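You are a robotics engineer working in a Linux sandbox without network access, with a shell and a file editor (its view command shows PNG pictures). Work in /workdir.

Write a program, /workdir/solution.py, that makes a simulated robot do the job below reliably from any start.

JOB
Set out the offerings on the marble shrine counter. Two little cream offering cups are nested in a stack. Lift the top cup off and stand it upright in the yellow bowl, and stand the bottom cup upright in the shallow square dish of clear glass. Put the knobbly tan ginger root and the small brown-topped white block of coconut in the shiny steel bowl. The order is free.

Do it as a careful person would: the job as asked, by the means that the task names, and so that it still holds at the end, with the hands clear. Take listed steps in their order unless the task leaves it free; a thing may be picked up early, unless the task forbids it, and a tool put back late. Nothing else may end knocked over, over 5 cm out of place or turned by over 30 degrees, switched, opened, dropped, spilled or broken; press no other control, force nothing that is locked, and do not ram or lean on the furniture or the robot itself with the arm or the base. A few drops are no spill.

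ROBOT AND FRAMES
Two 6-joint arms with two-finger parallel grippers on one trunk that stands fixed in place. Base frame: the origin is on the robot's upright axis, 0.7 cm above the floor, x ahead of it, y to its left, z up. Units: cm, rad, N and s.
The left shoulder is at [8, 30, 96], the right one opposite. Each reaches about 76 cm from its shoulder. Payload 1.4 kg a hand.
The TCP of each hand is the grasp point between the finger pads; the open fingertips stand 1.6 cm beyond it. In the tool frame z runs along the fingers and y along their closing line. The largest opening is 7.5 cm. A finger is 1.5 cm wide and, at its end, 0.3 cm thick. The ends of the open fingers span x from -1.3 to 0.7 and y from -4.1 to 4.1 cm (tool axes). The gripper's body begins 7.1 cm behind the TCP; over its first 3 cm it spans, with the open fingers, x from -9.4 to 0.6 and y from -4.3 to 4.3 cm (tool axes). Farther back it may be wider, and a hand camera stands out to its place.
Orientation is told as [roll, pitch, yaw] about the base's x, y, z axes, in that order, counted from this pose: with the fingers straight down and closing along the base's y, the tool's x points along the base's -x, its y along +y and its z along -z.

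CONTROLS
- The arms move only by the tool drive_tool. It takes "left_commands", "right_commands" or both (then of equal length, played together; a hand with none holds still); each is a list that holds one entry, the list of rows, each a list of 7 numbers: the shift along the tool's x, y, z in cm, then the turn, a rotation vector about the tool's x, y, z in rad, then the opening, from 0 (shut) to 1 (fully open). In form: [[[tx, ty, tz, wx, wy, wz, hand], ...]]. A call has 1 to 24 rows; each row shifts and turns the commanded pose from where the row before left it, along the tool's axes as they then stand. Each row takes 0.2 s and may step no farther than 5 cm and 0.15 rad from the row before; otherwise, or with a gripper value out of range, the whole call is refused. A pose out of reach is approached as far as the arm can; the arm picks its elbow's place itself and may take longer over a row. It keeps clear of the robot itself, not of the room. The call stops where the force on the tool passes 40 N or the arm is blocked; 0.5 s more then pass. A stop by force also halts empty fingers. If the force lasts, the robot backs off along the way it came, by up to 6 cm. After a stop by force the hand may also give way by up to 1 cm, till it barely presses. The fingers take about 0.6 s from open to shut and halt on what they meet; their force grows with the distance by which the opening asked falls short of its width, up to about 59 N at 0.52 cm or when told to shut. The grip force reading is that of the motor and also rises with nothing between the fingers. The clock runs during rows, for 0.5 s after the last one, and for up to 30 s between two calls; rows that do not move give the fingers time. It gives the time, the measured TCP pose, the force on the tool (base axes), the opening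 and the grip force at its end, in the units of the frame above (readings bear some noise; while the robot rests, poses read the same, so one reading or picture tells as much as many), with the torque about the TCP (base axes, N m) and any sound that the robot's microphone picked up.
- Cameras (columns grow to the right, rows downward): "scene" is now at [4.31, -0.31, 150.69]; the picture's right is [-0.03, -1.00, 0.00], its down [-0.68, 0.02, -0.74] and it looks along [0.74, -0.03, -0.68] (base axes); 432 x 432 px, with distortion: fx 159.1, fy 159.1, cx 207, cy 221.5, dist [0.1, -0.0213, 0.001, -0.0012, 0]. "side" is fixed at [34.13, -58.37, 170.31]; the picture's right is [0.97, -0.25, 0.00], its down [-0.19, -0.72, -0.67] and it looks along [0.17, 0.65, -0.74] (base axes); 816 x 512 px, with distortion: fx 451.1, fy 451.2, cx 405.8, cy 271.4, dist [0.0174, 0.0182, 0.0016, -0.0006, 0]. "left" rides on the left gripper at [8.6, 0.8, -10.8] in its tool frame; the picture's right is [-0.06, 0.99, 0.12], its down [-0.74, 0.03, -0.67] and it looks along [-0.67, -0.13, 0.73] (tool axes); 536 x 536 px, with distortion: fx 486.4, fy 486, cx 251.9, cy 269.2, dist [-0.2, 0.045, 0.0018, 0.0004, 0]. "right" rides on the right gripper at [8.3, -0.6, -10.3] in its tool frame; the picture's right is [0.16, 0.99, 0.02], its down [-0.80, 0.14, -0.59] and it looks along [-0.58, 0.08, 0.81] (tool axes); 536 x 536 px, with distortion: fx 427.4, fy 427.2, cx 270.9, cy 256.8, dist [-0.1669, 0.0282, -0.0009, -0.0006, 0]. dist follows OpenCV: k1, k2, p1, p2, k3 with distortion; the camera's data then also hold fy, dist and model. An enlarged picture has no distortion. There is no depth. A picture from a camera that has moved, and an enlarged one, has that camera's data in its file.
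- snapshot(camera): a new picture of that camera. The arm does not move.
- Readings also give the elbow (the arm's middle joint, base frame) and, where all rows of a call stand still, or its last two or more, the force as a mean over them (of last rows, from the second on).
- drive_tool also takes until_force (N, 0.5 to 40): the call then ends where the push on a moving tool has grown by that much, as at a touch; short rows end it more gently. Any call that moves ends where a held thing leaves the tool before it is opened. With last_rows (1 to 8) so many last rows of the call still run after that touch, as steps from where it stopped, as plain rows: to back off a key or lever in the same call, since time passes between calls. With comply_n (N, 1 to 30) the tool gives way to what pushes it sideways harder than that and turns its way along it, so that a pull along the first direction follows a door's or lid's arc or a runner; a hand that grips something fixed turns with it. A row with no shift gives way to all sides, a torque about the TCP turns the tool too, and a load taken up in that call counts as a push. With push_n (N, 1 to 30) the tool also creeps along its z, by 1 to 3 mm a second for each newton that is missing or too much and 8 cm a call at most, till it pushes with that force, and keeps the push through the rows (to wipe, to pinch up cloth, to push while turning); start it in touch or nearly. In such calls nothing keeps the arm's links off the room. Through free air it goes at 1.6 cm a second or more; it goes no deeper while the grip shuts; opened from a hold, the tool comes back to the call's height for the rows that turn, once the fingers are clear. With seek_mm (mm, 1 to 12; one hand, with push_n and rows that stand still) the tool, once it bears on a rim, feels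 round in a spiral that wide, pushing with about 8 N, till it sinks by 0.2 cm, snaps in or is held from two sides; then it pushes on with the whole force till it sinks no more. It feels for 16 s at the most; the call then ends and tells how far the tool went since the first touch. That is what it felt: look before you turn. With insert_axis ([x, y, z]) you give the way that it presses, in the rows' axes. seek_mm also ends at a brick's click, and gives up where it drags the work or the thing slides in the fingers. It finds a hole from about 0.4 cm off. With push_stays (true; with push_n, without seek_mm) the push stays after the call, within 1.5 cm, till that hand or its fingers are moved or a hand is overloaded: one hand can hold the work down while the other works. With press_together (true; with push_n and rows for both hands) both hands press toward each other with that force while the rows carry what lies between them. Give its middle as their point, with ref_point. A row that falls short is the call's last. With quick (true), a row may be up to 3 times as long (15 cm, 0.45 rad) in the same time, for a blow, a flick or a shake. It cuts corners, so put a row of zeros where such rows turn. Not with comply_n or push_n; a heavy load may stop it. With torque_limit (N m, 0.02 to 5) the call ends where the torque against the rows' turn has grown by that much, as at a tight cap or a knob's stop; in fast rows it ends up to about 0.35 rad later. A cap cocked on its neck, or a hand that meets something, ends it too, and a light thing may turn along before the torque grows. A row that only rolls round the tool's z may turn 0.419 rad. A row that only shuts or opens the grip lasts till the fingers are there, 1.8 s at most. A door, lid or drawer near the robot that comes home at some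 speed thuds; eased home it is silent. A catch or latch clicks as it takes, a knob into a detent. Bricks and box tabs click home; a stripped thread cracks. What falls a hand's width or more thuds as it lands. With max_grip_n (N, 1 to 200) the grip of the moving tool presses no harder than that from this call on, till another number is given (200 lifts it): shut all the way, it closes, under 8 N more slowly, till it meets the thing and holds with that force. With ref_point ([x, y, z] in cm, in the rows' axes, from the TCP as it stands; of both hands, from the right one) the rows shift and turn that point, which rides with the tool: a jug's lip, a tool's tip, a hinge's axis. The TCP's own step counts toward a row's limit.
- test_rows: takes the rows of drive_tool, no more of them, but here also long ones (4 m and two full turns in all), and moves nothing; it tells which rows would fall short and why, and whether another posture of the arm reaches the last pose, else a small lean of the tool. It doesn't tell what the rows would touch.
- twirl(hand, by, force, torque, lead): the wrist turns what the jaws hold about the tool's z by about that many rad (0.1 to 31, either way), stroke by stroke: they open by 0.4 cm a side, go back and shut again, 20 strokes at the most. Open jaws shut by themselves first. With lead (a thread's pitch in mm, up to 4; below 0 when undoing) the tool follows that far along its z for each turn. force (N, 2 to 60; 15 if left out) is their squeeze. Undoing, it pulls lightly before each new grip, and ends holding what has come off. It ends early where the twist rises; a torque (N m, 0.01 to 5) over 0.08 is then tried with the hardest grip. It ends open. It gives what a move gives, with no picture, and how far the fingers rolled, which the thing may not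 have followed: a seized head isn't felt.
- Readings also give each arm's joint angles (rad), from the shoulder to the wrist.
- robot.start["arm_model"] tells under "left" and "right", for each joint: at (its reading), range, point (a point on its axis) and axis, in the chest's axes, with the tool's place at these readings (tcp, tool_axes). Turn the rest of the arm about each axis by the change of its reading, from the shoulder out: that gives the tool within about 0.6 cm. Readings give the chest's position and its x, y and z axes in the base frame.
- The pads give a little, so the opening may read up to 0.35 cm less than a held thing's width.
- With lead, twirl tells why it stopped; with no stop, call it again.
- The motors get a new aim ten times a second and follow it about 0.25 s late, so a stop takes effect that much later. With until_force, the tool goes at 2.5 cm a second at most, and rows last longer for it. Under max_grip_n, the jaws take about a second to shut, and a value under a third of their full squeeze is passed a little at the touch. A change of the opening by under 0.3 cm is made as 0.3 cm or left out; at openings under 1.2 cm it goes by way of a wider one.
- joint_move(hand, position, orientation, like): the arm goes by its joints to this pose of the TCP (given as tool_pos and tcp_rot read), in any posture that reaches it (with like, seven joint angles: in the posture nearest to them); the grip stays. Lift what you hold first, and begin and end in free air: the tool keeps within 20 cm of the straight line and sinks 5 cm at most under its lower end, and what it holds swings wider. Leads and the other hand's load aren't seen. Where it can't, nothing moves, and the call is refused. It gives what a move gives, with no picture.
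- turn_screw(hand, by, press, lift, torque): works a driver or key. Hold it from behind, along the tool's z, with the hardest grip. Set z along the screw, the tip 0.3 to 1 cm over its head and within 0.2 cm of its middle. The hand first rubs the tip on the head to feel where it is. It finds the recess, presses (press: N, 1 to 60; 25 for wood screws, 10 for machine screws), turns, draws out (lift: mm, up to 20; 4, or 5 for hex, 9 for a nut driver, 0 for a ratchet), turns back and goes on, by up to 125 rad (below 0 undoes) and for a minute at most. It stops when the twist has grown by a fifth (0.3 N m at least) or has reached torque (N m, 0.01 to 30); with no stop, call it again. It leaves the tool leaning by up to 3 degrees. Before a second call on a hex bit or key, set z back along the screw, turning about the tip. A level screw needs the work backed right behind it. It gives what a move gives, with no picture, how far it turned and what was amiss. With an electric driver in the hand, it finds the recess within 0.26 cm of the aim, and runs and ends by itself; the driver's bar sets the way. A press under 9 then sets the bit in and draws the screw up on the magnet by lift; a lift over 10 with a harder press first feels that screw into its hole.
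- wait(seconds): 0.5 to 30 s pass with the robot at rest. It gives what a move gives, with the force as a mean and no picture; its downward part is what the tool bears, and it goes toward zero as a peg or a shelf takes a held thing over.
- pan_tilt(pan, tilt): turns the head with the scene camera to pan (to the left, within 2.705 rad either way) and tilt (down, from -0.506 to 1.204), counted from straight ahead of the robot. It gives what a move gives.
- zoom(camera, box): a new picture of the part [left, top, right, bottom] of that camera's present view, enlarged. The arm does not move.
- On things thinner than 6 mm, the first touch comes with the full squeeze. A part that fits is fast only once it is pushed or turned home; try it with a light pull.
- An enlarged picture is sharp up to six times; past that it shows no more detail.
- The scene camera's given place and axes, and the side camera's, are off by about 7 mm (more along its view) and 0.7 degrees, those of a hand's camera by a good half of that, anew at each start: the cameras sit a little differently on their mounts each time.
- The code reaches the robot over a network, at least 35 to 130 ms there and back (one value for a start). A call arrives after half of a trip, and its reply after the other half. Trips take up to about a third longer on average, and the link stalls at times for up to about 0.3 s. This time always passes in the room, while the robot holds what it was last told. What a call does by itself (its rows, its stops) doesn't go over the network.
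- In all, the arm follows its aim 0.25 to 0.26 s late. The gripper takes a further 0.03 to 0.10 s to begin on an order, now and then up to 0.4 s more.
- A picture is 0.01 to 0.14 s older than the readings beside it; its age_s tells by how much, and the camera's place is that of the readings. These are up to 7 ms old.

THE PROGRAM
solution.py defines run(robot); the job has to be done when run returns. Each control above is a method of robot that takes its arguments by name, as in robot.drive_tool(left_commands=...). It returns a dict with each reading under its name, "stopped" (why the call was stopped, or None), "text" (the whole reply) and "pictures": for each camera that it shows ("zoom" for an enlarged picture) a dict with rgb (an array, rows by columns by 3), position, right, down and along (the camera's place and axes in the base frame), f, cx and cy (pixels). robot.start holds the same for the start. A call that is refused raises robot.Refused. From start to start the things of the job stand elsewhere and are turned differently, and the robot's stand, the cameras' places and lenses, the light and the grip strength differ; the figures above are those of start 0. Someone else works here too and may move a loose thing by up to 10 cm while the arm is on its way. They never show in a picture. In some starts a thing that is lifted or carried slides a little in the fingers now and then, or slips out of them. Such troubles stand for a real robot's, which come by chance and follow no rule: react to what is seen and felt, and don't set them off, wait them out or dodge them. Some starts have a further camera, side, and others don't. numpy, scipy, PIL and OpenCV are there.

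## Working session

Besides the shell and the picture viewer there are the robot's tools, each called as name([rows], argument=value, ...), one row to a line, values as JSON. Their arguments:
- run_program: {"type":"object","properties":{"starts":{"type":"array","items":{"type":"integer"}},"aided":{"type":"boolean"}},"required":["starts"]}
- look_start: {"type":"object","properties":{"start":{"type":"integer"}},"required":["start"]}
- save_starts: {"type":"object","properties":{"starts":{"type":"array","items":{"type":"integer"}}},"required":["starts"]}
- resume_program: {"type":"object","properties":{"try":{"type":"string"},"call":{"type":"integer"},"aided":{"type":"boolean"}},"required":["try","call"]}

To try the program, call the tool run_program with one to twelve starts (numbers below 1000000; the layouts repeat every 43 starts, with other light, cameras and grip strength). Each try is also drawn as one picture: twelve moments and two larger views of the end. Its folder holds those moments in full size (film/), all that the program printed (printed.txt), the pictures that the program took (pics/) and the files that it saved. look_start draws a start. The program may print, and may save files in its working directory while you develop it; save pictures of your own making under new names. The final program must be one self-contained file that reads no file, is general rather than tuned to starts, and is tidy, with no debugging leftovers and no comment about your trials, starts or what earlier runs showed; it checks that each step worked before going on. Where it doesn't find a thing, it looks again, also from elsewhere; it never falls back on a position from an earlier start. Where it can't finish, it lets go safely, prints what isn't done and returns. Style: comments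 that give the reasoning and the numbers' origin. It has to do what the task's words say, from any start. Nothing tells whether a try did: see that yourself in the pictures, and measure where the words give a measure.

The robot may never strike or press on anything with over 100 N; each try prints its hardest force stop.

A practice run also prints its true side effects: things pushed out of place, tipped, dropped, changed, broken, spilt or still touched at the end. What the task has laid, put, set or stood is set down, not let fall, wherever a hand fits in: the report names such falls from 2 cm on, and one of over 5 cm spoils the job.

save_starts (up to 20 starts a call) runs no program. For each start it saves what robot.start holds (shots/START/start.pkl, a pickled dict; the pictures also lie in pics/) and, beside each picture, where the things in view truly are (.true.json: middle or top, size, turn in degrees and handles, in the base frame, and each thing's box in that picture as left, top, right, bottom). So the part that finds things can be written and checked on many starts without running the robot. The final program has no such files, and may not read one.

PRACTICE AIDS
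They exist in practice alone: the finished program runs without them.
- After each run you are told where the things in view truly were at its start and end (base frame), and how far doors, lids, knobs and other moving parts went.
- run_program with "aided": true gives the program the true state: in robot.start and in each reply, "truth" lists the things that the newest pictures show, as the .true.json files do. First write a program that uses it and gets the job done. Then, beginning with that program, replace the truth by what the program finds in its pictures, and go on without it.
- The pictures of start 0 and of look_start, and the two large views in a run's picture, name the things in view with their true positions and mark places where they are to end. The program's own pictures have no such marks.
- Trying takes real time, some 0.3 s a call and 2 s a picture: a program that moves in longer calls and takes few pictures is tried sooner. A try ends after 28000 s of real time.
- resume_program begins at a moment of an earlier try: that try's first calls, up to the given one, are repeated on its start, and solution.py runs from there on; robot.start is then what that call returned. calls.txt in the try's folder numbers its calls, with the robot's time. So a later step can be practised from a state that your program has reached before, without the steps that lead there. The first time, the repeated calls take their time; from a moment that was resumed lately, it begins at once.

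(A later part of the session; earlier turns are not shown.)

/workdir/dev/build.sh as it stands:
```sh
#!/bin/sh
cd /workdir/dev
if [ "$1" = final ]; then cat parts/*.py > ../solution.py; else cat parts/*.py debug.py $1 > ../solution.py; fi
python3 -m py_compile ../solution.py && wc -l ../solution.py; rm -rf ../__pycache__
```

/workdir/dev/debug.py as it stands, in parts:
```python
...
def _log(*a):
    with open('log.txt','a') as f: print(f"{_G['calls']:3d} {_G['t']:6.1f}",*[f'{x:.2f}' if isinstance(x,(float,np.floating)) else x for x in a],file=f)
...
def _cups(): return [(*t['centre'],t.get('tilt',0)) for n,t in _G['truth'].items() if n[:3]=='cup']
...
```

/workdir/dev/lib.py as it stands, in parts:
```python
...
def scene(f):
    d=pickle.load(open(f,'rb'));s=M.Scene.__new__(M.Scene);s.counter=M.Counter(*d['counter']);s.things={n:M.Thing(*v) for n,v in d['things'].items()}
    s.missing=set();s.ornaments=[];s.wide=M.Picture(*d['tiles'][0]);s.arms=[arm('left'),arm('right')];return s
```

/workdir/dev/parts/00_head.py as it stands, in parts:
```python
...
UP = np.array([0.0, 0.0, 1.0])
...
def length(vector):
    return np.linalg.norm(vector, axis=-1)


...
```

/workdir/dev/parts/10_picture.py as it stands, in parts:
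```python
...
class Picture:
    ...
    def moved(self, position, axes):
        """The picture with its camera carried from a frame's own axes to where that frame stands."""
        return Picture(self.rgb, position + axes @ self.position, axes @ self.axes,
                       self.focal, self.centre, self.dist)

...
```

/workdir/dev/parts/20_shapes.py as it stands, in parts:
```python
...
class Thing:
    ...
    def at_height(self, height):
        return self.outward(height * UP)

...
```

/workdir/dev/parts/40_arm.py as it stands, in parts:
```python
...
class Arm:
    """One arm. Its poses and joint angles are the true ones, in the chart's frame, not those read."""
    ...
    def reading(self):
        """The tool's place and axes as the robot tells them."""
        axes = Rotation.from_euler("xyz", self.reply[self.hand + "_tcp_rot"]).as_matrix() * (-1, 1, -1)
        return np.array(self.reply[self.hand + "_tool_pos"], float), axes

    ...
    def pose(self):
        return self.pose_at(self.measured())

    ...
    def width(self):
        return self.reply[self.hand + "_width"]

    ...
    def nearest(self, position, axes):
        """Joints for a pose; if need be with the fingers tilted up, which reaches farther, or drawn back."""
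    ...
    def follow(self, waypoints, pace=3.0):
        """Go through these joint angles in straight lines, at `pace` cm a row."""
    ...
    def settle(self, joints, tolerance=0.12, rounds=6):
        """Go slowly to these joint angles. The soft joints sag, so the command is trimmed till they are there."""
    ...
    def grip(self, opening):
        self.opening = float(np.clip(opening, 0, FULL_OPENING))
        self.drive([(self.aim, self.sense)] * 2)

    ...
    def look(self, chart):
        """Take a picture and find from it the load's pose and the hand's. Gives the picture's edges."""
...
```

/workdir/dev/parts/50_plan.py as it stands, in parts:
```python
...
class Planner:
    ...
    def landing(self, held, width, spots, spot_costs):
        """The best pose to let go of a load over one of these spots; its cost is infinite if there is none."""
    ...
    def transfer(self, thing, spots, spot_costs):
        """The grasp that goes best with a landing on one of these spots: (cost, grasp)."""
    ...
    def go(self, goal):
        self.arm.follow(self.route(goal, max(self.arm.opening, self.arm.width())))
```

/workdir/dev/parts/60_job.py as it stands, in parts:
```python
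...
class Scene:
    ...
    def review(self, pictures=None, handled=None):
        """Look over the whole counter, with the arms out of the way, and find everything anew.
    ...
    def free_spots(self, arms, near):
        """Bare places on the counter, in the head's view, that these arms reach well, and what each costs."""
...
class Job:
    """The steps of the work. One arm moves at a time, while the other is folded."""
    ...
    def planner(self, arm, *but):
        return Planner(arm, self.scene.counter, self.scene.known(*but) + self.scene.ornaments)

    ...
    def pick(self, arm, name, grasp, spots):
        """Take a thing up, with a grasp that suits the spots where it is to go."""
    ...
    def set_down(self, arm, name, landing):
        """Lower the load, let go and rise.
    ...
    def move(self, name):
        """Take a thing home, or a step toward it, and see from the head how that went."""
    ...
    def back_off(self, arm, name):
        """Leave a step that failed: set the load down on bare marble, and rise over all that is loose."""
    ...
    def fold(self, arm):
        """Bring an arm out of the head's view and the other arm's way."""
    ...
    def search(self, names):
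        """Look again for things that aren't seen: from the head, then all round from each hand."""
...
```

run_program(starts=[129,147,148,150,153,154,155,156,158], aided=true)

```text
start 129: the program ran to its end; ended at 229 s after 157 calls; force stops 0; side effects: none; picture: runs/045_start129/film.png
truly, at the start (base frame, cm): offering cup middle [56.4, -3.5, 97.3], turned -174.0 degrees; yellow dish middle [67.2, -5.9, 97.4], turned 78.0 degrees; offering cup middle [56.4, -3.5, 96.1], turned -174.0 degrees; glass ashtray middle [56.4, -30.9, 95.7], turned 178.0 degrees; fresh ginger root middle [56.5, 27.2, 95.4], turned -103.0 degrees; weighing bowl middle [66.1, 13.5, 97.1], turned -99.0 degrees; dried coconut piece middle [59.4, 41.8, 95.1], turned -78.0 degrees; incense bowl middle [55.7, 54.6, 98.9], turned -175.0 degrees; pagoda ornament middle [68.6, 36.5, 105.8], turned -175.0 degrees; pagoda ornament middle [77.7, -25.8, 109.8], turned -127.0 degrees
truly, at the end (base frame, cm): offering cup middle [68.1, -5.5, 96.5], turned 178.0 degrees; yellow dish middle [67.2, -5.9, 97.4], turned 77.0 degrees; offering cup middle [56.5, -30.6, 97.0], turned 156.0 degrees; glass ashtray middle [56.4, -30.9, 95.7], turned 178.0 degrees; fresh ginger root middle [65.9, 12.2, 95.8], turned 129.0 degrees; weighing bowl middle [66.1, 13.4, 97.1], turned -98.0 degrees; dried coconut piece middle [67.1, 11.0, 97.7], turned -119.0 degrees

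start 147: the program ran to its end; ended at 237 s after 157 calls; force stops 0; side effects: none; picture: runs/045_start147/film.png
truly, at the start (base frame, cm): offering cup middle [50.4, -9.1, 97.1], turned 180.0 degrees; yellow dish middle [60.0, -16.1, 97.2], turned -176.0 degrees; offering cup middle [50.4, -9.1, 95.9], turned 180.0 degrees; glass ashtray middle [53.6, -31.0, 95.4], turned 9.0 degrees; fresh ginger root middle [50.7, 27.1, 95.2], turned -97.0 degrees; weighing bowl middle [61.5, -0.1, 96.9], turned -172.0 degrees; dried coconut piece middle [58.5, 29.4, 94.9], turned 124.0 degrees; incense bowl middle [56.1, 46.7, 98.6], turned -178.0 degrees; pagoda ornament middle [69.8, -35.1, 109.1], turned -179.0 degrees; pagoda ornament middle [70.6, 33.5, 105.6], turned -160.0 degrees
truly, at the end (base frame, cm): offering cup middle [60.3, -16.0, 96.3], turned 168.0 degrees; yellow dish middle [60.0, -16.1, 97.2], turned -176.0 degrees; offering cup middle [54.0, -31.0, 96.8], turned 152.0 degrees; glass ashtray middle [53.6, -31.0, 95.4], turned 9.0 degrees; fresh ginger root middle [61.8, -0.7, 95.6], turned 139.0 degrees; weighing bowl middle [61.5, -0.1, 96.9], turned -172.0 degrees; dried coconut piece middle [62.1, 1.4, 96.6], turned 68.0 degrees

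start 148: the program ran to its end; ended at 243 s after 157 calls; force stops 0; side effects: none; picture: runs/045_start148/film.png
truly, at the start (base frame, cm): offering cup middle [56.5, -1.1, 98.2], turned -174.0 degrees; yellow dish middle [65.2, -13.2, 98.3], turned -169.0 degrees; offering cup middle [56.5, -1.1, 97.0], turned -174.0 degrees; glass ashtray middle [64.6, -35.9, 96.5], turned 11.0 degrees; fresh ginger root middle [57.1, 42.1, 96.3], turned 168.0 degrees; weighing bowl middle [68.8, 16.5, 98.0], turned 10.0 degrees; dried coconut piece middle [55.4, 25.4, 96.0], turned -60.0 degrees; incense bowl middle [54.0, 57.1, 99.8], turned -169.0 degrees; pagoda ornament middle [76.6, -26.3, 110.1], turned 134.0 degrees; pagoda ornament middle [68.3, 36.5, 107.7], turned 178.0 degrees; pagoda ornament middle [77.1, -47.1, 115.9], turned 144.0 degrees
truly, at the end (base frame, cm): offering cup middle [65.2, -13.3, 97.4], turned 172.0 degrees; yellow dish middle [65.2, -13.2, 98.3], turned -169.0 degrees; offering cup middle [64.8, -35.8, 97.9], turned 152.0 degrees; glass ashtray middle [64.6, -35.9, 96.5], turned 11.0 degrees; fresh ginger root middle [69.4, 16.3, 96.7], turned 158.0 degrees; weighing bowl middle [68.9, 16.6, 98.0], turned 10.0 degrees; dried coconut piece middle [69.3, 18.5, 97.2], turned -10.0 degrees

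start 150: the program ran to its end; ended at 251 s after 181 calls; force stops 0; side effects: none; picture: runs/045_start150/film.png
truly, at the start (base frame, cm): offering cup middle [59.6, -9.5, 98.4], turned 179.0 degrees; yellow dish middle [60.2, -22.4, 98.4], turned -143.0 degrees; offering cup middle [59.6, -9.5, 97.2], turned 179.0 degrees; glass ashtray middle [58.5, -39.3, 96.7], turned 167.0 degrees; fresh ginger root middle [68.8, 19.1, 96.5], turned 86.0 degrees; weighing bowl middle [68.2, 5.1, 98.2], turned -60.0 degrees; dried coconut piece middle [62.5, 28.1, 96.2], turned 49.0 degrees; incense bowl middle [64.2, 46.5, 99.9], turned 161.0 degrees; pagoda ornament middle [73.3, -29.7, 111.4], turned 146.0 degrees; pagoda ornament middle [75.9, 28.9, 107.5], turned 149.0 degrees
truly, at the end (base frame, cm): offering cup middle [60.5, -22.4, 97.6], turned 166.0 degrees; yellow dish middle [60.2, -22.4, 98.4], turned -143.0 degrees; offering cup middle [58.7, -39.5, 98.1], turned 148.0 degrees; glass ashtray middle [58.5, -39.3, 96.7], turned 167.0 degrees; fresh ginger root middle [70.3, 5.3, 97.2], turned 98.0 degrees; weighing bowl middle [68.3, 5.0, 98.2], turned -60.0 degrees; dried coconut piece middle [67.1, 6.1, 97.7], turned 4.0 degrees

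start 153: the program ran to its end; ended at 233 s after 171 calls; force stops 0; side effects: none; picture: runs/045_start153/film.png
truly, at the start (base frame, cm): offering cup middle [58.9, -4.8, 97.4], turned -173.0 degrees; yellow dish middle [61.0, -15.3, 97.5], turned -72.0 degrees; offering cup middle [58.9, -4.8, 96.3], turned -173.0 degrees; glass ashtray middle [65.7, -34.9, 95.8], turned 77.0 degrees; fresh ginger root middle [56.9, 24.5, 95.6], turned -65.0 degrees; weighing bowl middle [54.0, 9.5, 97.2], turned 108.0 degrees; dried coconut piece middle [49.6, 35.4, 95.3], turned 49.0 degrees; incense bowl middle [57.9, 52.1, 99.0], turned -166.0 degrees; pagoda ornament middle [70.5, 33.5, 106.8], turned -135.0 degrees; pagoda ornament middle [79.3, -19.8, 109.7], turned 155.0 degrees
truly, at the end (base frame, cm): offering cup middle [61.5, -15.2, 96.7], turned -168.0 degrees; yellow dish middle [61.0, -15.3, 97.5], turned -72.0 degrees; offering cup middle [65.5, -34.9, 97.2], turned -172.0 degrees; glass ashtray middle [65.7, -34.9, 95.8], turned 77.0 degrees; fresh ginger root middle [54.9, 10.2, 96.0], turned 0.0 degrees; weighing bowl middle [53.8, 9.6, 97.2], turned 107.0 degrees; dried coconut piece middle [51.9, 10.2, 96.9], turned -21.0 degrees

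start 154: the program ran to its end; ended at 243 s after 168 calls; force stops 0; side effects: none; picture: runs/045_start154/film.png
truly, at the start (base frame, cm): offering cup middle [54.7, 0.8, 98.9], turned -175.0 degrees; yellow dish middle [55.5, -12.5, 99.0], turned 123.0 degrees; offering cup middle [54.7, 0.8, 97.8], turned -175.0 degrees; glass ashtray middle [70.3, -32.4, 97.3], turned 179.0 degrees; fresh ginger root middle [50.2, 36.7, 97.1], turned -75.0 degrees; weighing bowl middle [59.2, 13.0, 98.8], turned 18.0 degrees; dried coconut piece middle [59.2, 34.4, 96.8], turned -84.0 degrees; incense bowl middle [54.0, 59.1, 100.5], turned 155.0 degrees; pagoda ornament middle [70.8, 36.0, 107.4], turned -179.0 degrees
truly, at the end (base frame, cm): offering cup middle [55.8, -12.6, 98.2], turned 172.0 degrees; yellow dish middle [55.5, -12.6, 99.0], turned 124.0 degrees; offering cup middle [70.4, -32.6, 98.7], turned 148.0 degrees; glass ashtray middle [70.3, -32.4, 97.3], turned 179.0 degrees; fresh ginger root middle [59.1, 11.6, 97.5], turned -69.0 degrees; weighing bowl middle [59.3, 12.8, 98.8], turned 18.0 degrees; dried coconut piece middle [60.9, 13.7, 97.6], turned -51.0 degrees

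start 155: the program ran to its end; ended at 289 s after 187 calls; force stops 0; side effects: none; picture: runs/045_start155/film.png
truly, at the start (base frame, cm): offering cup middle [54.4, -0.7, 98.0], turned -177.0 degrees; yellow dish middle [56.3, -12.0, 98.0], turned 135.0 degrees; offering cup middle [54.4, -0.7, 96.8], turned -177.0 degrees; glass ashtray middle [58.7, -35.2, 96.3], turned 80.0 degrees; fresh ginger root middle [47.0, 21.8, 96.1], turned 93.0 degrees; weighing bowl middle [67.5, 8.5, 97.8], turned 27.0 degrees; dried coconut piece middle [57.0, 45.8, 95.8], turned 178.0 degrees; incense bowl middle [57.1, 56.6, 99.5], turned 172.0 degrees; pagoda ornament middle [69.9, 35.1, 106.9], turned -176.0 degrees; pagoda ornament middle [73.1, -26.9, 109.4], turned -165.0 degrees
truly, at the end (base frame, cm): offering cup middle [56.8, -12.2, 97.2], turned 164.0 degrees; yellow dish middle [56.3, -12.0, 98.0], turned 135.0 degrees; offering cup middle [59.7, -35.5, 97.7], turned 139.0 degrees; glass ashtray middle [58.7, -35.2, 96.3], turned 80.0 degrees; fresh ginger root middle [68.0, 9.6, 96.5], turned 127.0 degrees; weighing bowl middle [67.4, 8.9, 97.8], turned 28.0 degrees; dried coconut piece middle [65.1, 9.4, 97.2], turned 88.0 degrees
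Moving the bottom cup: the bottom cup is no longer where it was.

start 156: the program ran to its end; ended at 274 s after 162 calls; force stops 0; side effects: offering cup tipped; offering cup was dropped, not set down; offering cup was let fall 7 cm into its place; picture: runs/045_start156/film.png
truly, at the start (base frame, cm): offering cup middle [38.9, 11.1, 98.8], turned -180.0 degrees; yellow dish middle [41.1, -5.5, 98.8], turned 60.0 degrees; offering cup middle [38.9, 11.1, 97.6], turned -180.0 degrees; glass ashtray middle [37.1, -22.7, 97.0], turned 167.0 degrees; fresh ginger root middle [49.1, 54.7, 96.9], turned -67.0 degrees; weighing bowl middle [52.3, 16.2, 98.6], turned -90.0 degrees; dried coconut piece middle [49.0, 41.5, 96.6], turned 33.0 degrees; offering vase middle [41.9, -60.9, 104.7], turned 127.0 degrees; pagoda ornament middle [58.2, 49.3, 107.4], turned -180.0 degrees; pagoda ornament middle [56.6, -38.0, 114.8], turned 139.0 degrees; incense bowl middle [42.6, 67.3, 100.3], turned -176.0 degrees; pagoda ornament middle [59.1, -70.7, 119.5], turned -180.0 degrees; pagoda ornament middle [56.7, -16.7, 110.9], turned -150.0 degrees
truly, at the end (base frame, cm): offering cup middle [42.2, -5.6, 98.0], turned -77.0 degrees; yellow dish middle [41.3, -5.4, 98.8], turned 63.0 degrees; offering cup middle [37.6, -22.7, 98.4], turned 144.0 degrees; glass ashtray middle [37.1, -22.7, 97.0], turned 167.0 degrees; fresh ginger root middle [51.6, 16.2, 97.3], turned -116.0 degrees; weighing bowl middle [52.4, 16.3, 98.6], turned -90.0 degrees; dried coconut piece middle [53.7, 17.3, 98.1], turned 6.0 degrees; pagoda ornament middle [56.7, -16.7, 110.9], turned -150.0 degrees
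Moving the top cup: the load slipped out of the left hand.
Moving the top cup: there is no way to take the top cup.
Moving the top cup: there is no way to take the top cup.
Moving the top cup: there is no way to take the top cup.
Not done: the top cup isn't seen in the yellow bowl.

start 158: the program ran to its end; ended at 245 s after 167 calls; force stops 0; side effects: none; picture: runs/045_start158/film.png
truly, at the start (base frame, cm): offering cup middle [54.9, -11.6, 98.3], turned 179.0 degrees; yellow dish middle [66.7, -18.9, 98.4], turned 12.0 degrees; offering cup middle [54.9, -11.6, 97.1], turned 179.0 degrees; glass ashtray middle [54.9, -33.4, 96.7], turned -70.0 degrees; fresh ginger root middle [60.5, 28.2, 96.4], turned -21.0 degrees; weighing bowl middle [54.8, 1.5, 98.1], turned 137.0 degrees; dried coconut piece middle [66.3, 15.9, 96.1], turned 59.0 degrees; incense bowl middle [60.7, 44.4, 99.9], turned -153.0 degrees
truly, at the end (base frame, cm): offering cup middle [67.0, -18.9, 97.5], turned 167.0 degrees; yellow dish middle [66.7, -18.9, 98.4], turned 12.0 degrees; offering cup middle [54.9, -33.6, 98.1], turned -180.0 degrees; glass ashtray middle [54.9, -33.4, 96.7], turned -70.0 degrees; fresh ginger root middle [55.8, 2.2, 96.8], turned -14.0 degrees; weighing bowl middle [54.8, 1.5, 98.1], turned 137.0 degrees; dried coconut piece middle [57.0, 2.3, 98.7], turned 88.0 degrees
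Moving the bottom cup: the bottom cup is no longer where it was.
```

```bash
cd /workdir/runs/045_start156; awk '$1>=8 && $1<=55' log.txt | grep -v "part " | cut -c1-230 | sed 's/|ste[^|]*//; s/|gla[^|]*//; s/|gin[^|]*//; s/|coc[^|]*//'; sed -n 30,42p calls.txt; ls *.jpg | head -12
```

```text
  8    9.8 survey z 96.8 31-66 |yel 40.7,-5.2 1.61 |top 38.5,11.3 1.55 13.7s
  8    9.8   truth |cup0 38.9,11.1 y-180 t0 |yell 41.1,-5.5 y60 t0 |cup1 38.9,11.1 y-180 t0 
  8    9.8 transfer left stack reach 35 0.22 grasp 0.00 yaw -30 tilt 40 4.70 0.1s
  8    9.8 transfer right stack reach 51 0.22 grasp 0.00 yaw 52 tilt 40 4.70 0.0s
 10   28.4   look l reg [ 0.03 -0.09  0.62] [ 2.03  0.55 -0.38]
 10   28.4   confirm top cup 0.55 [-0.06  0.    0.01]
 11   28.4   glance |yel 40.7,-5.2 1.61 |top 38.4,11.3 0.55 0.3s
 11   28.4 transfer left stack reach 35 0.22 grasp 0.00 yaw -30 tilt 40 4.70 0.0s
 13   31.2   look l reg [0.1  0.07 0.72] [ 2.17  0.67 -0.37]
 13   31.2   confirm top cup 0.64 [ 0.04 -0.05 -0.02]
 15   33.9   settle [-0.11 -0.04  0.01] trim [ -3   0   8 -11   2  -4] F [2.8, -0.7, 1.4]
 16   33.9   look l reg [0.24 0.32 0.71] [ 2.25  0.65 -0.58]
 16   33.9   confirm top cup 0.62 [ 0.    0.02 -0.02]
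 17   36.1   grip 0.00 -> 4.56 27.20
 19   37.7   settle [-0.03 -0.01  0.07] trim [ -1   1 -10  -7   0  -4] F [-1.2, 1.6, -3.1]
 21   40.8   settle [-0.03 -0.01  0.07] trim [ -1   1 -10  -7   0  -4] F [-0.9, 1.2, -3.0]
 25   45.9   settle [ 0.08 -0.08  0.08] trim [-2 -2 -2 -2  2 -4] F [4.0, -2.0, 1.7]
 29   50.9   settle [0.01 0.05 0.1 ] trim [ -1  -2 -11   1   1  -4] F [-1.7, 0.4, -3.7]
 33   55.8   look l reg [0.04 0.23 0.66] [ 2.02  0.78 -0.43] held [ 0.94 -0.04  2.34] lean 1 0.63
 33   55.8   landing 0.33 yaw -45 tilt 40 fall 0.00 total -0.00 0.0s
 34   59.5 STOPPED stopped in row 8 (left hand): the held thing left the tool; the commanded pose is now the measured one
 34   59.5 PRINT Moving the top cup: the load slipped out of the left hand.
 41   63.6 survey |yel 40.9,-5.1 1.57 |top 41.6,-5.3 1.76 L180/-88 |bot 38.5,11.3 1.46 9.4s
 41   63.6   truth |cup0 42.2,-5.6 y-77 t180 |yell 41.3,-5.4 y63 t0 |cup1 38.9,11.1 y-178 t0 
 41   63.6 transfer left cup reach 35 0.25 grasp 0.01 yaw -30 tilt 46 4.70 0.1s
 41   63.6 transfer right cup reach 51 -0.03 grasp 0.00 yaw 52 tilt 40 4.70 0.1s
 43   76.4   look r reg [-0.6   0.07  0.94] [ 0.42  0.78 -2.13]
 43   76.4   confirm bottom cup 0.69 [-0.12 -0.12  0.08]
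 44   76.4   glance |yel 40.9,-5.1 1.57 |top 41.6,-5.3 1.76 L180/-88 |bot 38.4,11.2 0.69 0.3s
 44   76.4 transfer right cup reach 50 -0.03 grasp 0.00 yaw 52 tilt 40 4.70 0.1s
 46   79.4   look r reg [-0.54  0.03  0.82] [ 0.42  0.77 -2.17]
 46   79.4   confirm bottom cup 0.72 [0.04 0.05 0.04]
 48   82.2   settle [ 0.09  0.04 -0.03] trim [  1  -4   8 -11   4   5] F [5.8, 8.0, 3.0]
 49   82.2   look r reg [-0.47  0.    0.76] [ 0.56  0.75 -2.17]
 49   82.2   confirm bottom cup 0.64 [-0.    0.02  0.02]
 50   84.5   grip 0.00 -> 4.66 26.40
 52   86.1   look r reg [-0.6  -0.    0.77] [ 0.37  0.58 -2.12] held [ 0.31 -0.    1.72] lean 0 0.79
 52   86.1   landing 0.02 yaw 14 tilt 40 fall 0.00 total 0.00 0.0s
 54   90.1   look r reg [-0.42  0.19  0.75] [-0.17  0.65 -1.91] held [ 0.34 -0.04  1.7 ] lean 0 0.58
 54   90.1   confirm glass 0.55 [-0.03  0.01 -0.07]
30 54.0 s wait
31 54.1 s snapshot
32 55.8 s drive_tool
33 55.9 s snapshot
34 59.5 s drive_tool
35 60.3 s drive_tool
36 63.6 s drive_tool
37 63.6 s zoom
38 63.7 s zoom
39 63.8 s zoom
40 63.9 s zoom
41 64.0 s zoom
42 76.4 s drive_tool
h010.jpg
h013.jpg
h016.jpg
h033.jpg
h043.jpg
h046.jpg
h049.jpg
h052.jpg
h054.jpg
h056.jpg
h080.jpg
h083.jpg
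```

```bash
cd /workdir/dev; cat x5.py | head -70; grep -n SQUEEZE parts/*
```

```text
# development only: topple the bottom cup again and again, and let the job stand it up
def _work(self):
    rng=np.random.default_rng();scene=self.scene;N='bottom cup'
    for k in range(3):
        if not scene.is_home('top cup'): self.move('top cup')
    for rep in range(4):
        if N in scene.missing or not scene.things[N].upright: break
        grasp,arm,halt=self.plan(N)
        try:
            self.pick(arm,N,grasp,halt or scene.spots_in_home(N,arm))
            p,R=arm.pose();w=bearing(p-arm.base)
            R=orientation(w,rng.uniform(50,85)*DEGREE)@turn(rng.choice([-1,1])*rng.uniform(.9,1.8)*UP)
            self.planner(arm).go(arm.nearest(p+UP+(3*scene.counter.inward if rep else 0),R));arm.release();arm.grip(7.5)
        except Setback as e: _log('setup',e)
        scene.things[N]=scene.things[N].moved(arm.pose()[0]-scene.things[N].middle)
        self.back_off(arm,N);self.fold(arm);_log('INJECT');scene.review(handled=N)
        for k in range(3):
            if N in scene.missing: self.search({N})
            if N in scene.missing or scene.things[N].upright: break
            try: self.move(N)
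            except Setback as e: print(e);break
Job.work=_work
parts/40_arm.py:14:SQUEEZE = 30  # N, half of what the gripper can: firm, and harmless to china, root and dried nut
parts/40_arm.py:184:            self.reply = self.robot.drive_tool(**{self.hand + "_commands": [rows]}, max_grip_n=SQUEEZE)
```

```bash
cd /workdir/dev; cat > x9.py <<'E'

# development only: does the hold stand up to a carry, at this squeeze?
SQUEEZE=30
def _run(robot):
    a=Arm(robot,'left');a.opening=0.0
    def rel(tag):
        r=robot.snapshot(camera='left');p,R=a.reading()
        c=[t for t in r.get('truth',[]) if t['name']=='offering cup']
        _log(tag,'tcp',p,'w',a.width(),a.reply['left_finger_force'],[((np.array(t['centre'])-p)@R,t.get('tilt',0)) for t in c])
    rel('start');p,R=a.pose()
    try:
        a.grip(0)
        for k in range(6):
            a.follow([a.nearest(p+(0,-6 if k%2==0 else 0,3),R),a.nearest(p+(0,-14 if k%2==0 else 0,3),R)]);rel(k)
    except Setback as e: rel('lost')
E
sh build.sh x9.py
```

```text
1829 ../solution.py
```

resume_program(try="045_start156", call=33, aided=true)

```text
start 156: the program ran to its end; ended at 60 s after 4 calls; force stops 0; side effects: offering cup tipped; offering cup was dropped, not set down; offering cup was let fall 8 cm into its place; picture: runs/046_start156/film.png
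truly, at the start (base frame, cm): offering cup middle [38.9, 11.1, 98.8], turned -180.0 degrees; yellow dish middle [41.1, -5.5, 98.8], turned 60.0 degrees; offering cup middle [38.9, 11.1, 97.6], turned -180.0 degrees; glass ashtray middle [37.1, -22.7, 97.0], turned 167.0 degrees; fresh ginger root middle [49.1, 54.7, 96.9], turned -67.0 degrees; weighing bowl middle [52.3, 16.2, 98.6], turned -90.0 degrees; dried coconut piece middle [49.0, 41.5, 96.6], turned 33.0 degrees; offering vase middle [41.9, -60.9, 104.7], turned 127.0 degrees; pagoda ornament middle [58.2, 49.3, 107.4], turned -180.0 degrees; pagoda ornament middle [56.6, -38.0, 114.8], turned 139.0 degrees; incense bowl middle [42.6, 67.3, 100.3], turned -176.0 degrees; pagoda ornament middle [59.1, -70.7, 119.5], turned -180.0 degrees; pagoda ornament middle [56.7, -16.7, 110.9], turned -150.0 degrees
truly, at the end (base frame, cm): offering cup middle [41.7, -6.0, 98.0], turned -173.0 degrees; yellow dish middle [41.1, -5.6, 98.8], turned 60.0 degrees; offering cup middle [38.9, 11.1, 97.6], turned -178.0 degrees; glass ashtray middle [37.1, -22.7, 97.0], turned 167.0 degrees; fresh ginger root middle [49.1, 54.7, 96.9], turned -67.0 degrees; weighing bowl middle [52.3, 16.2, 98.6], turned -90.0 degrees; dried coconut piece middle [49.0, 41.5, 96.6], turned 33.0 degrees; pagoda ornament middle [56.7, -16.7, 110.9], turned -150.0 degrees; pagoda ornament middle [56.6, -38.0, 114.8], turned 139.0 degrees
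```

```bash
cd /workdir/dev; cat ../runs/046_start156/log.txt; sed -i 's/^SQUEEZE=30/SQUEEZE=8/' x9.py; sh build.sh x9.py
```

```text
  1    0.0 start tcp [ 38.28  11.03 106.38] w 4.56 27.40 [(array([1.77, 0.53, 2.69]), 1), (array([5.6 , 0.42, 6.78]), 0)]
  2   57.0   grip 0.00 -> 4.56 26.70
  3   59.4 STOPPED stopped in row 6 (left hand): the held thing left the tool; the commanded pose is now the measured one
  4   59.4 lost tcp [ 38.56  -3.16 109.67] w 1.66 0.10 [(array([ 4.93, -0.72, 11.37]), 180), (array([13.23, 12.58,  3.98]), 0)]
  4   59.4 end cpu 0.44 rss 98
1829 ../solution.py
```

resume_program(try="045_start156", call=33, aided=true)

```text
start 156: the program ran to its end; ended at 60 s after 4 calls; force stops 0; side effects: offering cup tipped; offering cup was dropped, not set down; offering cup was let fall 8 cm into its place; picture: runs/047_start156/film.png
truly, at the start (base frame, cm): offering cup middle [38.9, 11.1, 98.8], turned -180.0 degrees; yellow dish middle [41.1, -5.5, 98.8], turned 60.0 degrees; offering cup middle [38.9, 11.1, 97.6], turned -180.0 degrees; glass ashtray middle [37.1, -22.7, 97.0], turned 167.0 degrees; fresh ginger root middle [49.1, 54.7, 96.9], turned -67.0 degrees; weighing bowl middle [52.3, 16.2, 98.6], turned -90.0 degrees; dried coconut piece middle [49.0, 41.5, 96.6], turned 33.0 degrees; offering vase middle [41.9, -60.9, 104.7], turned 127.0 degrees; pagoda ornament middle [58.2, 49.3, 107.4], turned -180.0 degrees; pagoda ornament middle [56.6, -38.0, 114.8], turned 139.0 degrees; incense bowl middle [42.6, 67.3, 100.3], turned -176.0 degrees; pagoda ornament middle [59.1, -70.7, 119.5], turned -180.0 degrees; pagoda ornament middle [56.7, -16.7, 110.9], turned -150.0 degrees
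truly, at the end (base frame, cm): offering cup middle [36.4, 0.6, 97.6], turned 119.0 degrees; yellow dish middle [41.2, -5.5, 98.8], turned 60.0 degrees; offering cup middle [38.9, 11.1, 97.6], turned -178.0 degrees; glass ashtray middle [37.1, -22.7, 97.0], turned 167.0 degrees; fresh ginger root middle [49.1, 54.7, 96.9], turned -67.0 degrees; weighing bowl middle [52.3, 16.2, 98.6], turned -90.0 degrees; dried coconut piece middle [49.0, 41.5, 96.6], turned 33.0 degrees; pagoda ornament middle [56.7, -16.7, 110.9], turned -150.0 degrees; pagoda ornament middle [56.6, -38.0, 114.8], turned 139.0 degrees
```

```bash
cd /workdir/dev; cat ../runs/047_start156/log.txt; sed -i 's/^SQUEEZE=8/SQUEEZE=200/' x9.py; sh build.sh x9.py
```

```text
  1    0.0 start tcp [ 38.28  11.05 106.39] w 4.56 26.90 [(array([1.77, 0.51, 2.71]), 1), (array([5.6 , 0.4 , 6.79]), 0)]
  2   57.0   grip 0.00 -> 4.58 7.40
  3   59.4 STOPPED stopped in row 6 (left hand): the held thing left the tool; the commanded pose is now the measured one
  4   59.4 lost tcp [ 38.49  -3.19 109.6 ] w 3.24 0.10 [(array([10.91,  2.17,  6.21]), 74), (array([13.16, 12.62,  4.  ]), 0)]
  4   59.4 end cpu 0.39 rss 97
1829 ../solution.py
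```

resume_program(try="045_start156", call=33, aided=true)

```text
start 156: the program ran to its end; ended at 59 s after 4 calls; force stops 0; side effects: offering cup tipped; offering cup was dropped, not set down; offering cup was let fall 8 cm into its place; picture: runs/048_start156/film.png
truly, at the start (base frame, cm): offering cup middle [38.9, 11.1, 98.8], turned -180.0 degrees; yellow dish middle [41.1, -5.5, 98.8], turned 60.0 degrees; offering cup middle [38.9, 11.1, 97.6], turned -180.0 degrees; glass ashtray middle [37.1, -22.7, 97.0], turned 167.0 degrees; fresh ginger root middle [49.1, 54.7, 96.9], turned -67.0 degrees; weighing bowl middle [52.3, 16.2, 98.6], turned -90.0 degrees; dried coconut piece middle [49.0, 41.5, 96.6], turned 33.0 degrees; offering vase middle [41.9, -60.9, 104.7], turned 127.0 degrees; pagoda ornament middle [58.2, 49.3, 107.4], turned -180.0 degrees; pagoda ornament middle [56.6, -38.0, 114.8], turned 139.0 degrees; incense bowl middle [42.6, 67.3, 100.3], turned -176.0 degrees; pagoda ornament middle [59.1, -70.7, 119.5], turned -180.0 degrees; pagoda ornament middle [56.7, -16.7, 110.9], turned -150.0 degrees
truly, at the end (base frame, cm): offering cup middle [39.9, -5.5, 98.0], turned -159.0 degrees; yellow dish middle [41.1, -5.6, 98.8], turned 64.0 degrees; offering cup middle [38.9, 11.1, 97.6], turned -178.0 degrees; glass ashtray middle [37.1, -22.7, 97.0], turned 167.0 degrees; fresh ginger root middle [49.1, 54.7, 96.9], turned -67.0 degrees; weighing bowl middle [52.3, 16.2, 98.6], turned -90.0 degrees; dried coconut piece middle [49.0, 41.5, 96.6], turned 33.0 degrees; pagoda ornament middle [56.7, -16.7, 110.9], turned -150.0 degrees; pagoda ornament middle [56.6, -38.0, 114.8], turned 139.0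 degrees
```

```bash
cd /workdir/dev; awk '$1>=63 && $1<=71' ../runs/042_start97/log.txt | cut -c1-170; grep transfer ../runs/042_start97/log.txt | sed -n 4,6p; cat > x9.py <<'E'

# development only: does a deeper pinch stand up to a carry?
DEEPER,HAND=1.4,'right'
def _run(robot):
    a=Arm(robot,HAND);a.opening=a.width()
    def rel(tag):
        r=robot.snapshot(camera=HAND);p,R=a.reading()
        c=[t for t in r.get('truth',[]) if t['name']=='offering cup']
        _log(tag,'tcp',p,'w',a.width(),a.reply[HAND+'_finger_force'],[((np.array(t['centre'])-p)@R,t.get('tilt',0)) for t in c if length(t['centre']-p)<12])
    rel('start');p,R=a.pose()
    try:
        a.settle(a.nearest(p-DEEPER*UP,R));a.grip(0);rel('grip');p,R=a.pose()
        a.follow([a.nearest(p+r*UP,R) for r in (2,4.2)],1.);rel('up')
        for k in range(6):
            a.follow([a.nearest(p+(-5,-6 if k%2==0 else 0,8),R),a.nearest(p+(-5,-22 if k%2==0 else 0,8),R)]);rel(k)
    except Setback as e: rel('lost')
E
sh build.sh x9.py
```

```text
 65   99.4   settle [-0.02  0.08  0.06] trim [ 1 -6 -2 -5 -1  3] F [8.3, 4.9, 0.9]
 66   99.4   look r reg [ 0.62 -0.31 -1.  ] [ 1.89 -0.09  0.48]
 66   99.4   confirm bottom cup 0.74 [ 0.07  0.   -0.04]
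 67  101.7   grip 0.00 -> 4.52 25.90
 69  103.2   look r reg [ 0.52 -0.26 -0.89] [ 1.82 -0.09  0.39] held [ 0.81 -0.09  1.33] lean 1 0.79
 69  103.2   landing 0.02 yaw 3 tilt 54 fall 0.00 total 0.00 0.0s
 70  106.7 STOPPED stopped in row 7 (right hand): the held thing left the tool; the commanded pose is now the measured one
 70  106.7 PRINT Moving the bottom cup: the load slipped out of the right hand.
 56   84.6 transfer left cup reach 61 none 0.2s
 56   84.6 transfer right cup reach 62 0.07 grasp 0.06 yaw 29 tilt 54 4.70 0.0s
 59   92.4 transfer right cup reach 62 0.07 grasp 0.06 yaw 29 tilt 54 4.70 0.0s
1830 ../solution.py
```

resume_program(try="042_start97", call=66, aided=true)

```text
start 97: the program ran to its end; ended at 120 s after 19 calls; force stops 0; side effects: offering cup is still touched; picture: runs/049_start97/film.png
truly, at the start (base frame, cm): offering cup middle [62.1, 1.3, 98.3], turned 176.0 degrees; yellow dish middle [73.9, -6.5, 98.4], turned -37.0 degrees; offering cup middle [62.1, 1.3, 97.1], turned 176.0 degrees; glass ashtray middle [63.5, -27.3, 96.6], turned -23.0 degrees; fresh ginger root middle [66.7, 35.8, 96.4], turned 118.0 degrees; weighing bowl middle [68.9, 14.9, 98.1], turned 90.0 degrees; dried coconut piece middle [61.2, 43.9, 96.1], turned 61.0 degrees; pagoda ornament middle [75.0, -47.0, 114.1], turned -141.0 degrees; incense bowl middle [70.9, 56.4, 99.9], turned -154.0 degrees; pagoda ornament middle [80.7, -23.2, 110.7], turned -174.0 degrees; pagoda ornament middle [82.4, 35.9, 106.9], turned -161.0 degrees
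truly, at the end (base frame, cm): offering cup middle [74.3, -6.6, 97.5], turned 164.0 degrees; yellow dish middle [73.8, -6.5, 98.4], turned -36.0 degrees; offering cup middle [56.5, 1.7, 105.1], turned 173.0 degrees; glass ashtray middle [63.5, -27.3, 96.6], turned -23.0 degrees; fresh ginger root middle [66.7, 35.8, 96.4], turned 118.0 degrees; weighing bowl middle [68.9, 14.9, 98.1], turned 90.0 degrees; dried coconut piece middle [61.2, 43.9, 96.1], turned 61.0 degrees; pagoda ornament middle [80.7, -23.2, 110.7], turned -174.0 degrees; pagoda ornament middle [82.4, 35.9, 106.9], turned -161.0 degrees
```

```bash
cd /workdir/dev; cat ../runs/049_start97/log.txt; sed -i 's/^DEEPER,HAND=1.4/DEEPER,HAND=0.0/' x9.py; sh build.sh x9.py
```

```text
  1    0.0 start tcp [61.52  1.68 99.52] w 6.47 0.00 [(array([ 1.93, -0.51,  1.47]), 0)]
  3  101.3   settle [0.01 0.01 0.06] trim [ 1  1 -1 -9 -1  0] F [7.0, 4.4, 1.1]
  4  103.3   grip 0.00 -> 4.44 28.30
  5  103.3 grip tcp [61.51  1.67 98.12] w 4.44 28.30 [(array([ 0.78, -0.37,  0.67]), 0)]
  7  105.1 up tcp [ 61.38   1.62 103.07] w 4.44 27.60 [(array([ 0.66, -0.43,  0.58]), 1)]
  9  107.9 0 tcp [ 56.32 -20.45 106.12] w 4.47 27.40 [(array([ 1.08, -0.  ,  1.12]), 7)]
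 11  110.2 1 tcp [ 56.19   1.82 106.62] w 4.47 27.80 [(array([ 1.21, -0.16,  1.11]), 8)]
 13  112.6 2 tcp [ 56.34 -20.46 106.19] w 4.41 28.60 [(array([0.98, 0.01, 1.03]), 8)]
 15  115.1 3 tcp [ 56.18   1.69 106.63] w 4.41 28.60 [(array([ 1.13, -0.36,  1.07]), 9)]
 17  117.5 4 tcp [ 56.38 -20.31 106.1 ] w 4.41 28.80 [(array([ 0.97, -0.05,  1.06]), 8)]
 19  119.8 5 tcp [ 56.18   1.76 106.61] w 4.41 29.40 [(array([ 1.12, -0.2 ,  1.04]), 9)]
 19  119.8 end cpu 0.55 rss 98
1830 ../solution.py
```

resume_program(try="042_start97", call=66, aided=true)

```text
start 97: the program ran to its end; ended at 119 s after 18 calls; force stops 0; side effects: offering cup is still touched; picture: runs/050_start97/film.png
truly, at the start (base frame, cm): offering cup middle [62.1, 1.3, 98.3], turned 176.0 degrees; yellow dish middle [73.9, -6.5, 98.4], turned -37.0 degrees; offering cup middle [62.1, 1.3, 97.1], turned 176.0 degrees; glass ashtray middle [63.5, -27.3, 96.6], turned -23.0 degrees; fresh ginger root middle [66.7, 35.8, 96.4], turned 118.0 degrees; weighing bowl middle [68.9, 14.9, 98.1], turned 90.0 degrees; dried coconut piece middle [61.2, 43.9, 96.1], turned 61.0 degrees; pagoda ornament middle [75.0, -47.0, 114.1], turned -141.0 degrees; incense bowl middle [70.9, 56.4, 99.9], turned -154.0 degrees; pagoda ornament middle [80.7, -23.2, 110.7], turned -174.0 degrees; pagoda ornament middle [82.4, 35.9, 106.9], turned -161.0 degrees
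truly, at the end (base frame, cm): offering cup middle [74.3, -6.6, 97.5], turned 164.0 degrees; yellow dish middle [73.8, -6.5, 98.4], turned -36.0 degrees; offering cup middle [56.4, 1.6, 105.9], turned 175.0 degrees; glass ashtray middle [63.5, -27.3, 96.6], turned -23.0 degrees; fresh ginger root middle [66.7, 35.8, 96.4], turned 118.0 degrees; weighing bowl middle [68.9, 14.9, 98.1], turned 90.0 degrees; dried coconut piece middle [61.2, 43.9, 96.1], turned 61.0 degrees; pagoda ornament middle [80.7, -23.2, 110.7], turned -174.0 degrees; pagoda ornament middle [82.4, 35.9, 106.9], turned -161.0 degrees
```

```bash
cd /workdir/dev; cat ../runs/050_start97/log.txt
```

```text
  1    0.0 start tcp [61.51  1.65 99.54] w 6.47 0.00 [(array([ 1.93, -0.49,  1.5 ]), 0)]
  2  100.3   settle [ 0.   -0.   -0.01] trim [0 0 0 0 0 0] F [6.0, 3.3, 1.6]
  3  102.3   grip 0.00 -> 4.52 26.20
  4  102.3 grip tcp [61.47  1.63 99.47] w 4.52 26.20 [(array([ 1.82, -0.4 ,  1.55]), 1)]
  6  104.0 up tcp [ 61.23   1.51 104.27] w 4.52 26.20 [(array([ 1.8 , -0.43,  1.4 ]), 1)]
  8  106.6 0 tcp [ 56.18 -20.47 107.39] w 4.52 25.50 [(array([ 1.59, -0.06,  1.38]), 1)]
 10  108.9 1 tcp [ 56.06   1.66 107.94] w 4.47 26.50 [(array([ 1.65, -0.31,  1.38]), 5)]
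 12  111.3 2 tcp [ 56.18 -20.4  107.44] w 4.47 26.90 [(array([ 1.43, -0.16,  1.34]), 4)]
 14  113.6 3 tcp [ 56.02   1.64 107.94] w 4.47 26.70 [(array([ 1.65, -0.38,  1.38]), 5)]
 16  116.2 4 tcp [ 56.19 -20.57 107.42] w 4.47 26.70 [(array([ 1.54, -0.04,  1.33]), 4)]
 18  118.4 5 tcp [ 56.03   1.77 107.95] w 4.47 26.90 [(array([ 1.57, -0.32,  1.35]), 5)]
 18  118.4 end cpu 0.50 rss 98
```

```bash
cd /workdir/dev; cat > x10.py <<'E'

# development only: how well do pinches of different depth hold a cup that is carried about?
_grips=grips;_D=[None]
def grips(thing):
    if _D[0] and thing.kind=='cup' and thing.upright: return [(thing.at_height(3.6),_D[0],None,4.7,0.)]
    return _grips(thing)
def _work(self):
    rng=np.random.default_rng();scene=self.scene;N='bottom cup';T0=_tm.time()
    self.move('top cup');arm=None;k=int(rng.integers(3));bad=0
    while _tm.time()-T0<2400 and bad<4 and N in scene.things:
        _D[0]=None
        try:
            if N in scene.missing: bad+=1;self.search({N});continue
            if not scene.things[N].upright: bad+=1;self.move(N);continue
        except Setback as e: _log('give up',e);break
        if arm is None:
            arm=min(self.arms,key=lambda a:length(a.base-scene.things[N].place));spots=scene.free_spots([arm],scene.things[N].place)
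        k+=1;_D[0]=(0.85,1.7,2.9)[k%3]
        grasp=self.planner(arm,N).transfer(scene.things[N],*spots)[1]
        if not grasp: bad+=1;continue
        bad=0
        try:
            self.pick(arm,N,grasp,spots)
            h0=grasp.held;p,R=arm.pose();j0=arm.aim.copy();side=np.sign((arm.base-p)@scene.counter.leftward)
            self.planner(arm).go(arm.nearest(p+5*UP+18*side*scene.counter.leftward,R));self.planner(arm).go(j0)
            arm.look(scene.chart);arm.look(scene.chart)
            _log('RESULT',_D[0],'slide',R@(arm.held.middle-h0.middle),arm.held.score,_cups())
            self.set_down(arm,N,self.landing(arm,spots))
        except Setback as e:
            _log('RESULT',_D[0],e)
            if N in scene.missing: scene.things[N]=scene.things[N].moved(arm.pose()[0]-scene.things[N].middle)
            self.back_off(arm,N);self.fold(arm);scene.review(handled=N);arm=None
Job.work=_work
E
sh build.sh x10.py
```

```text
1847 ../solution.py
```

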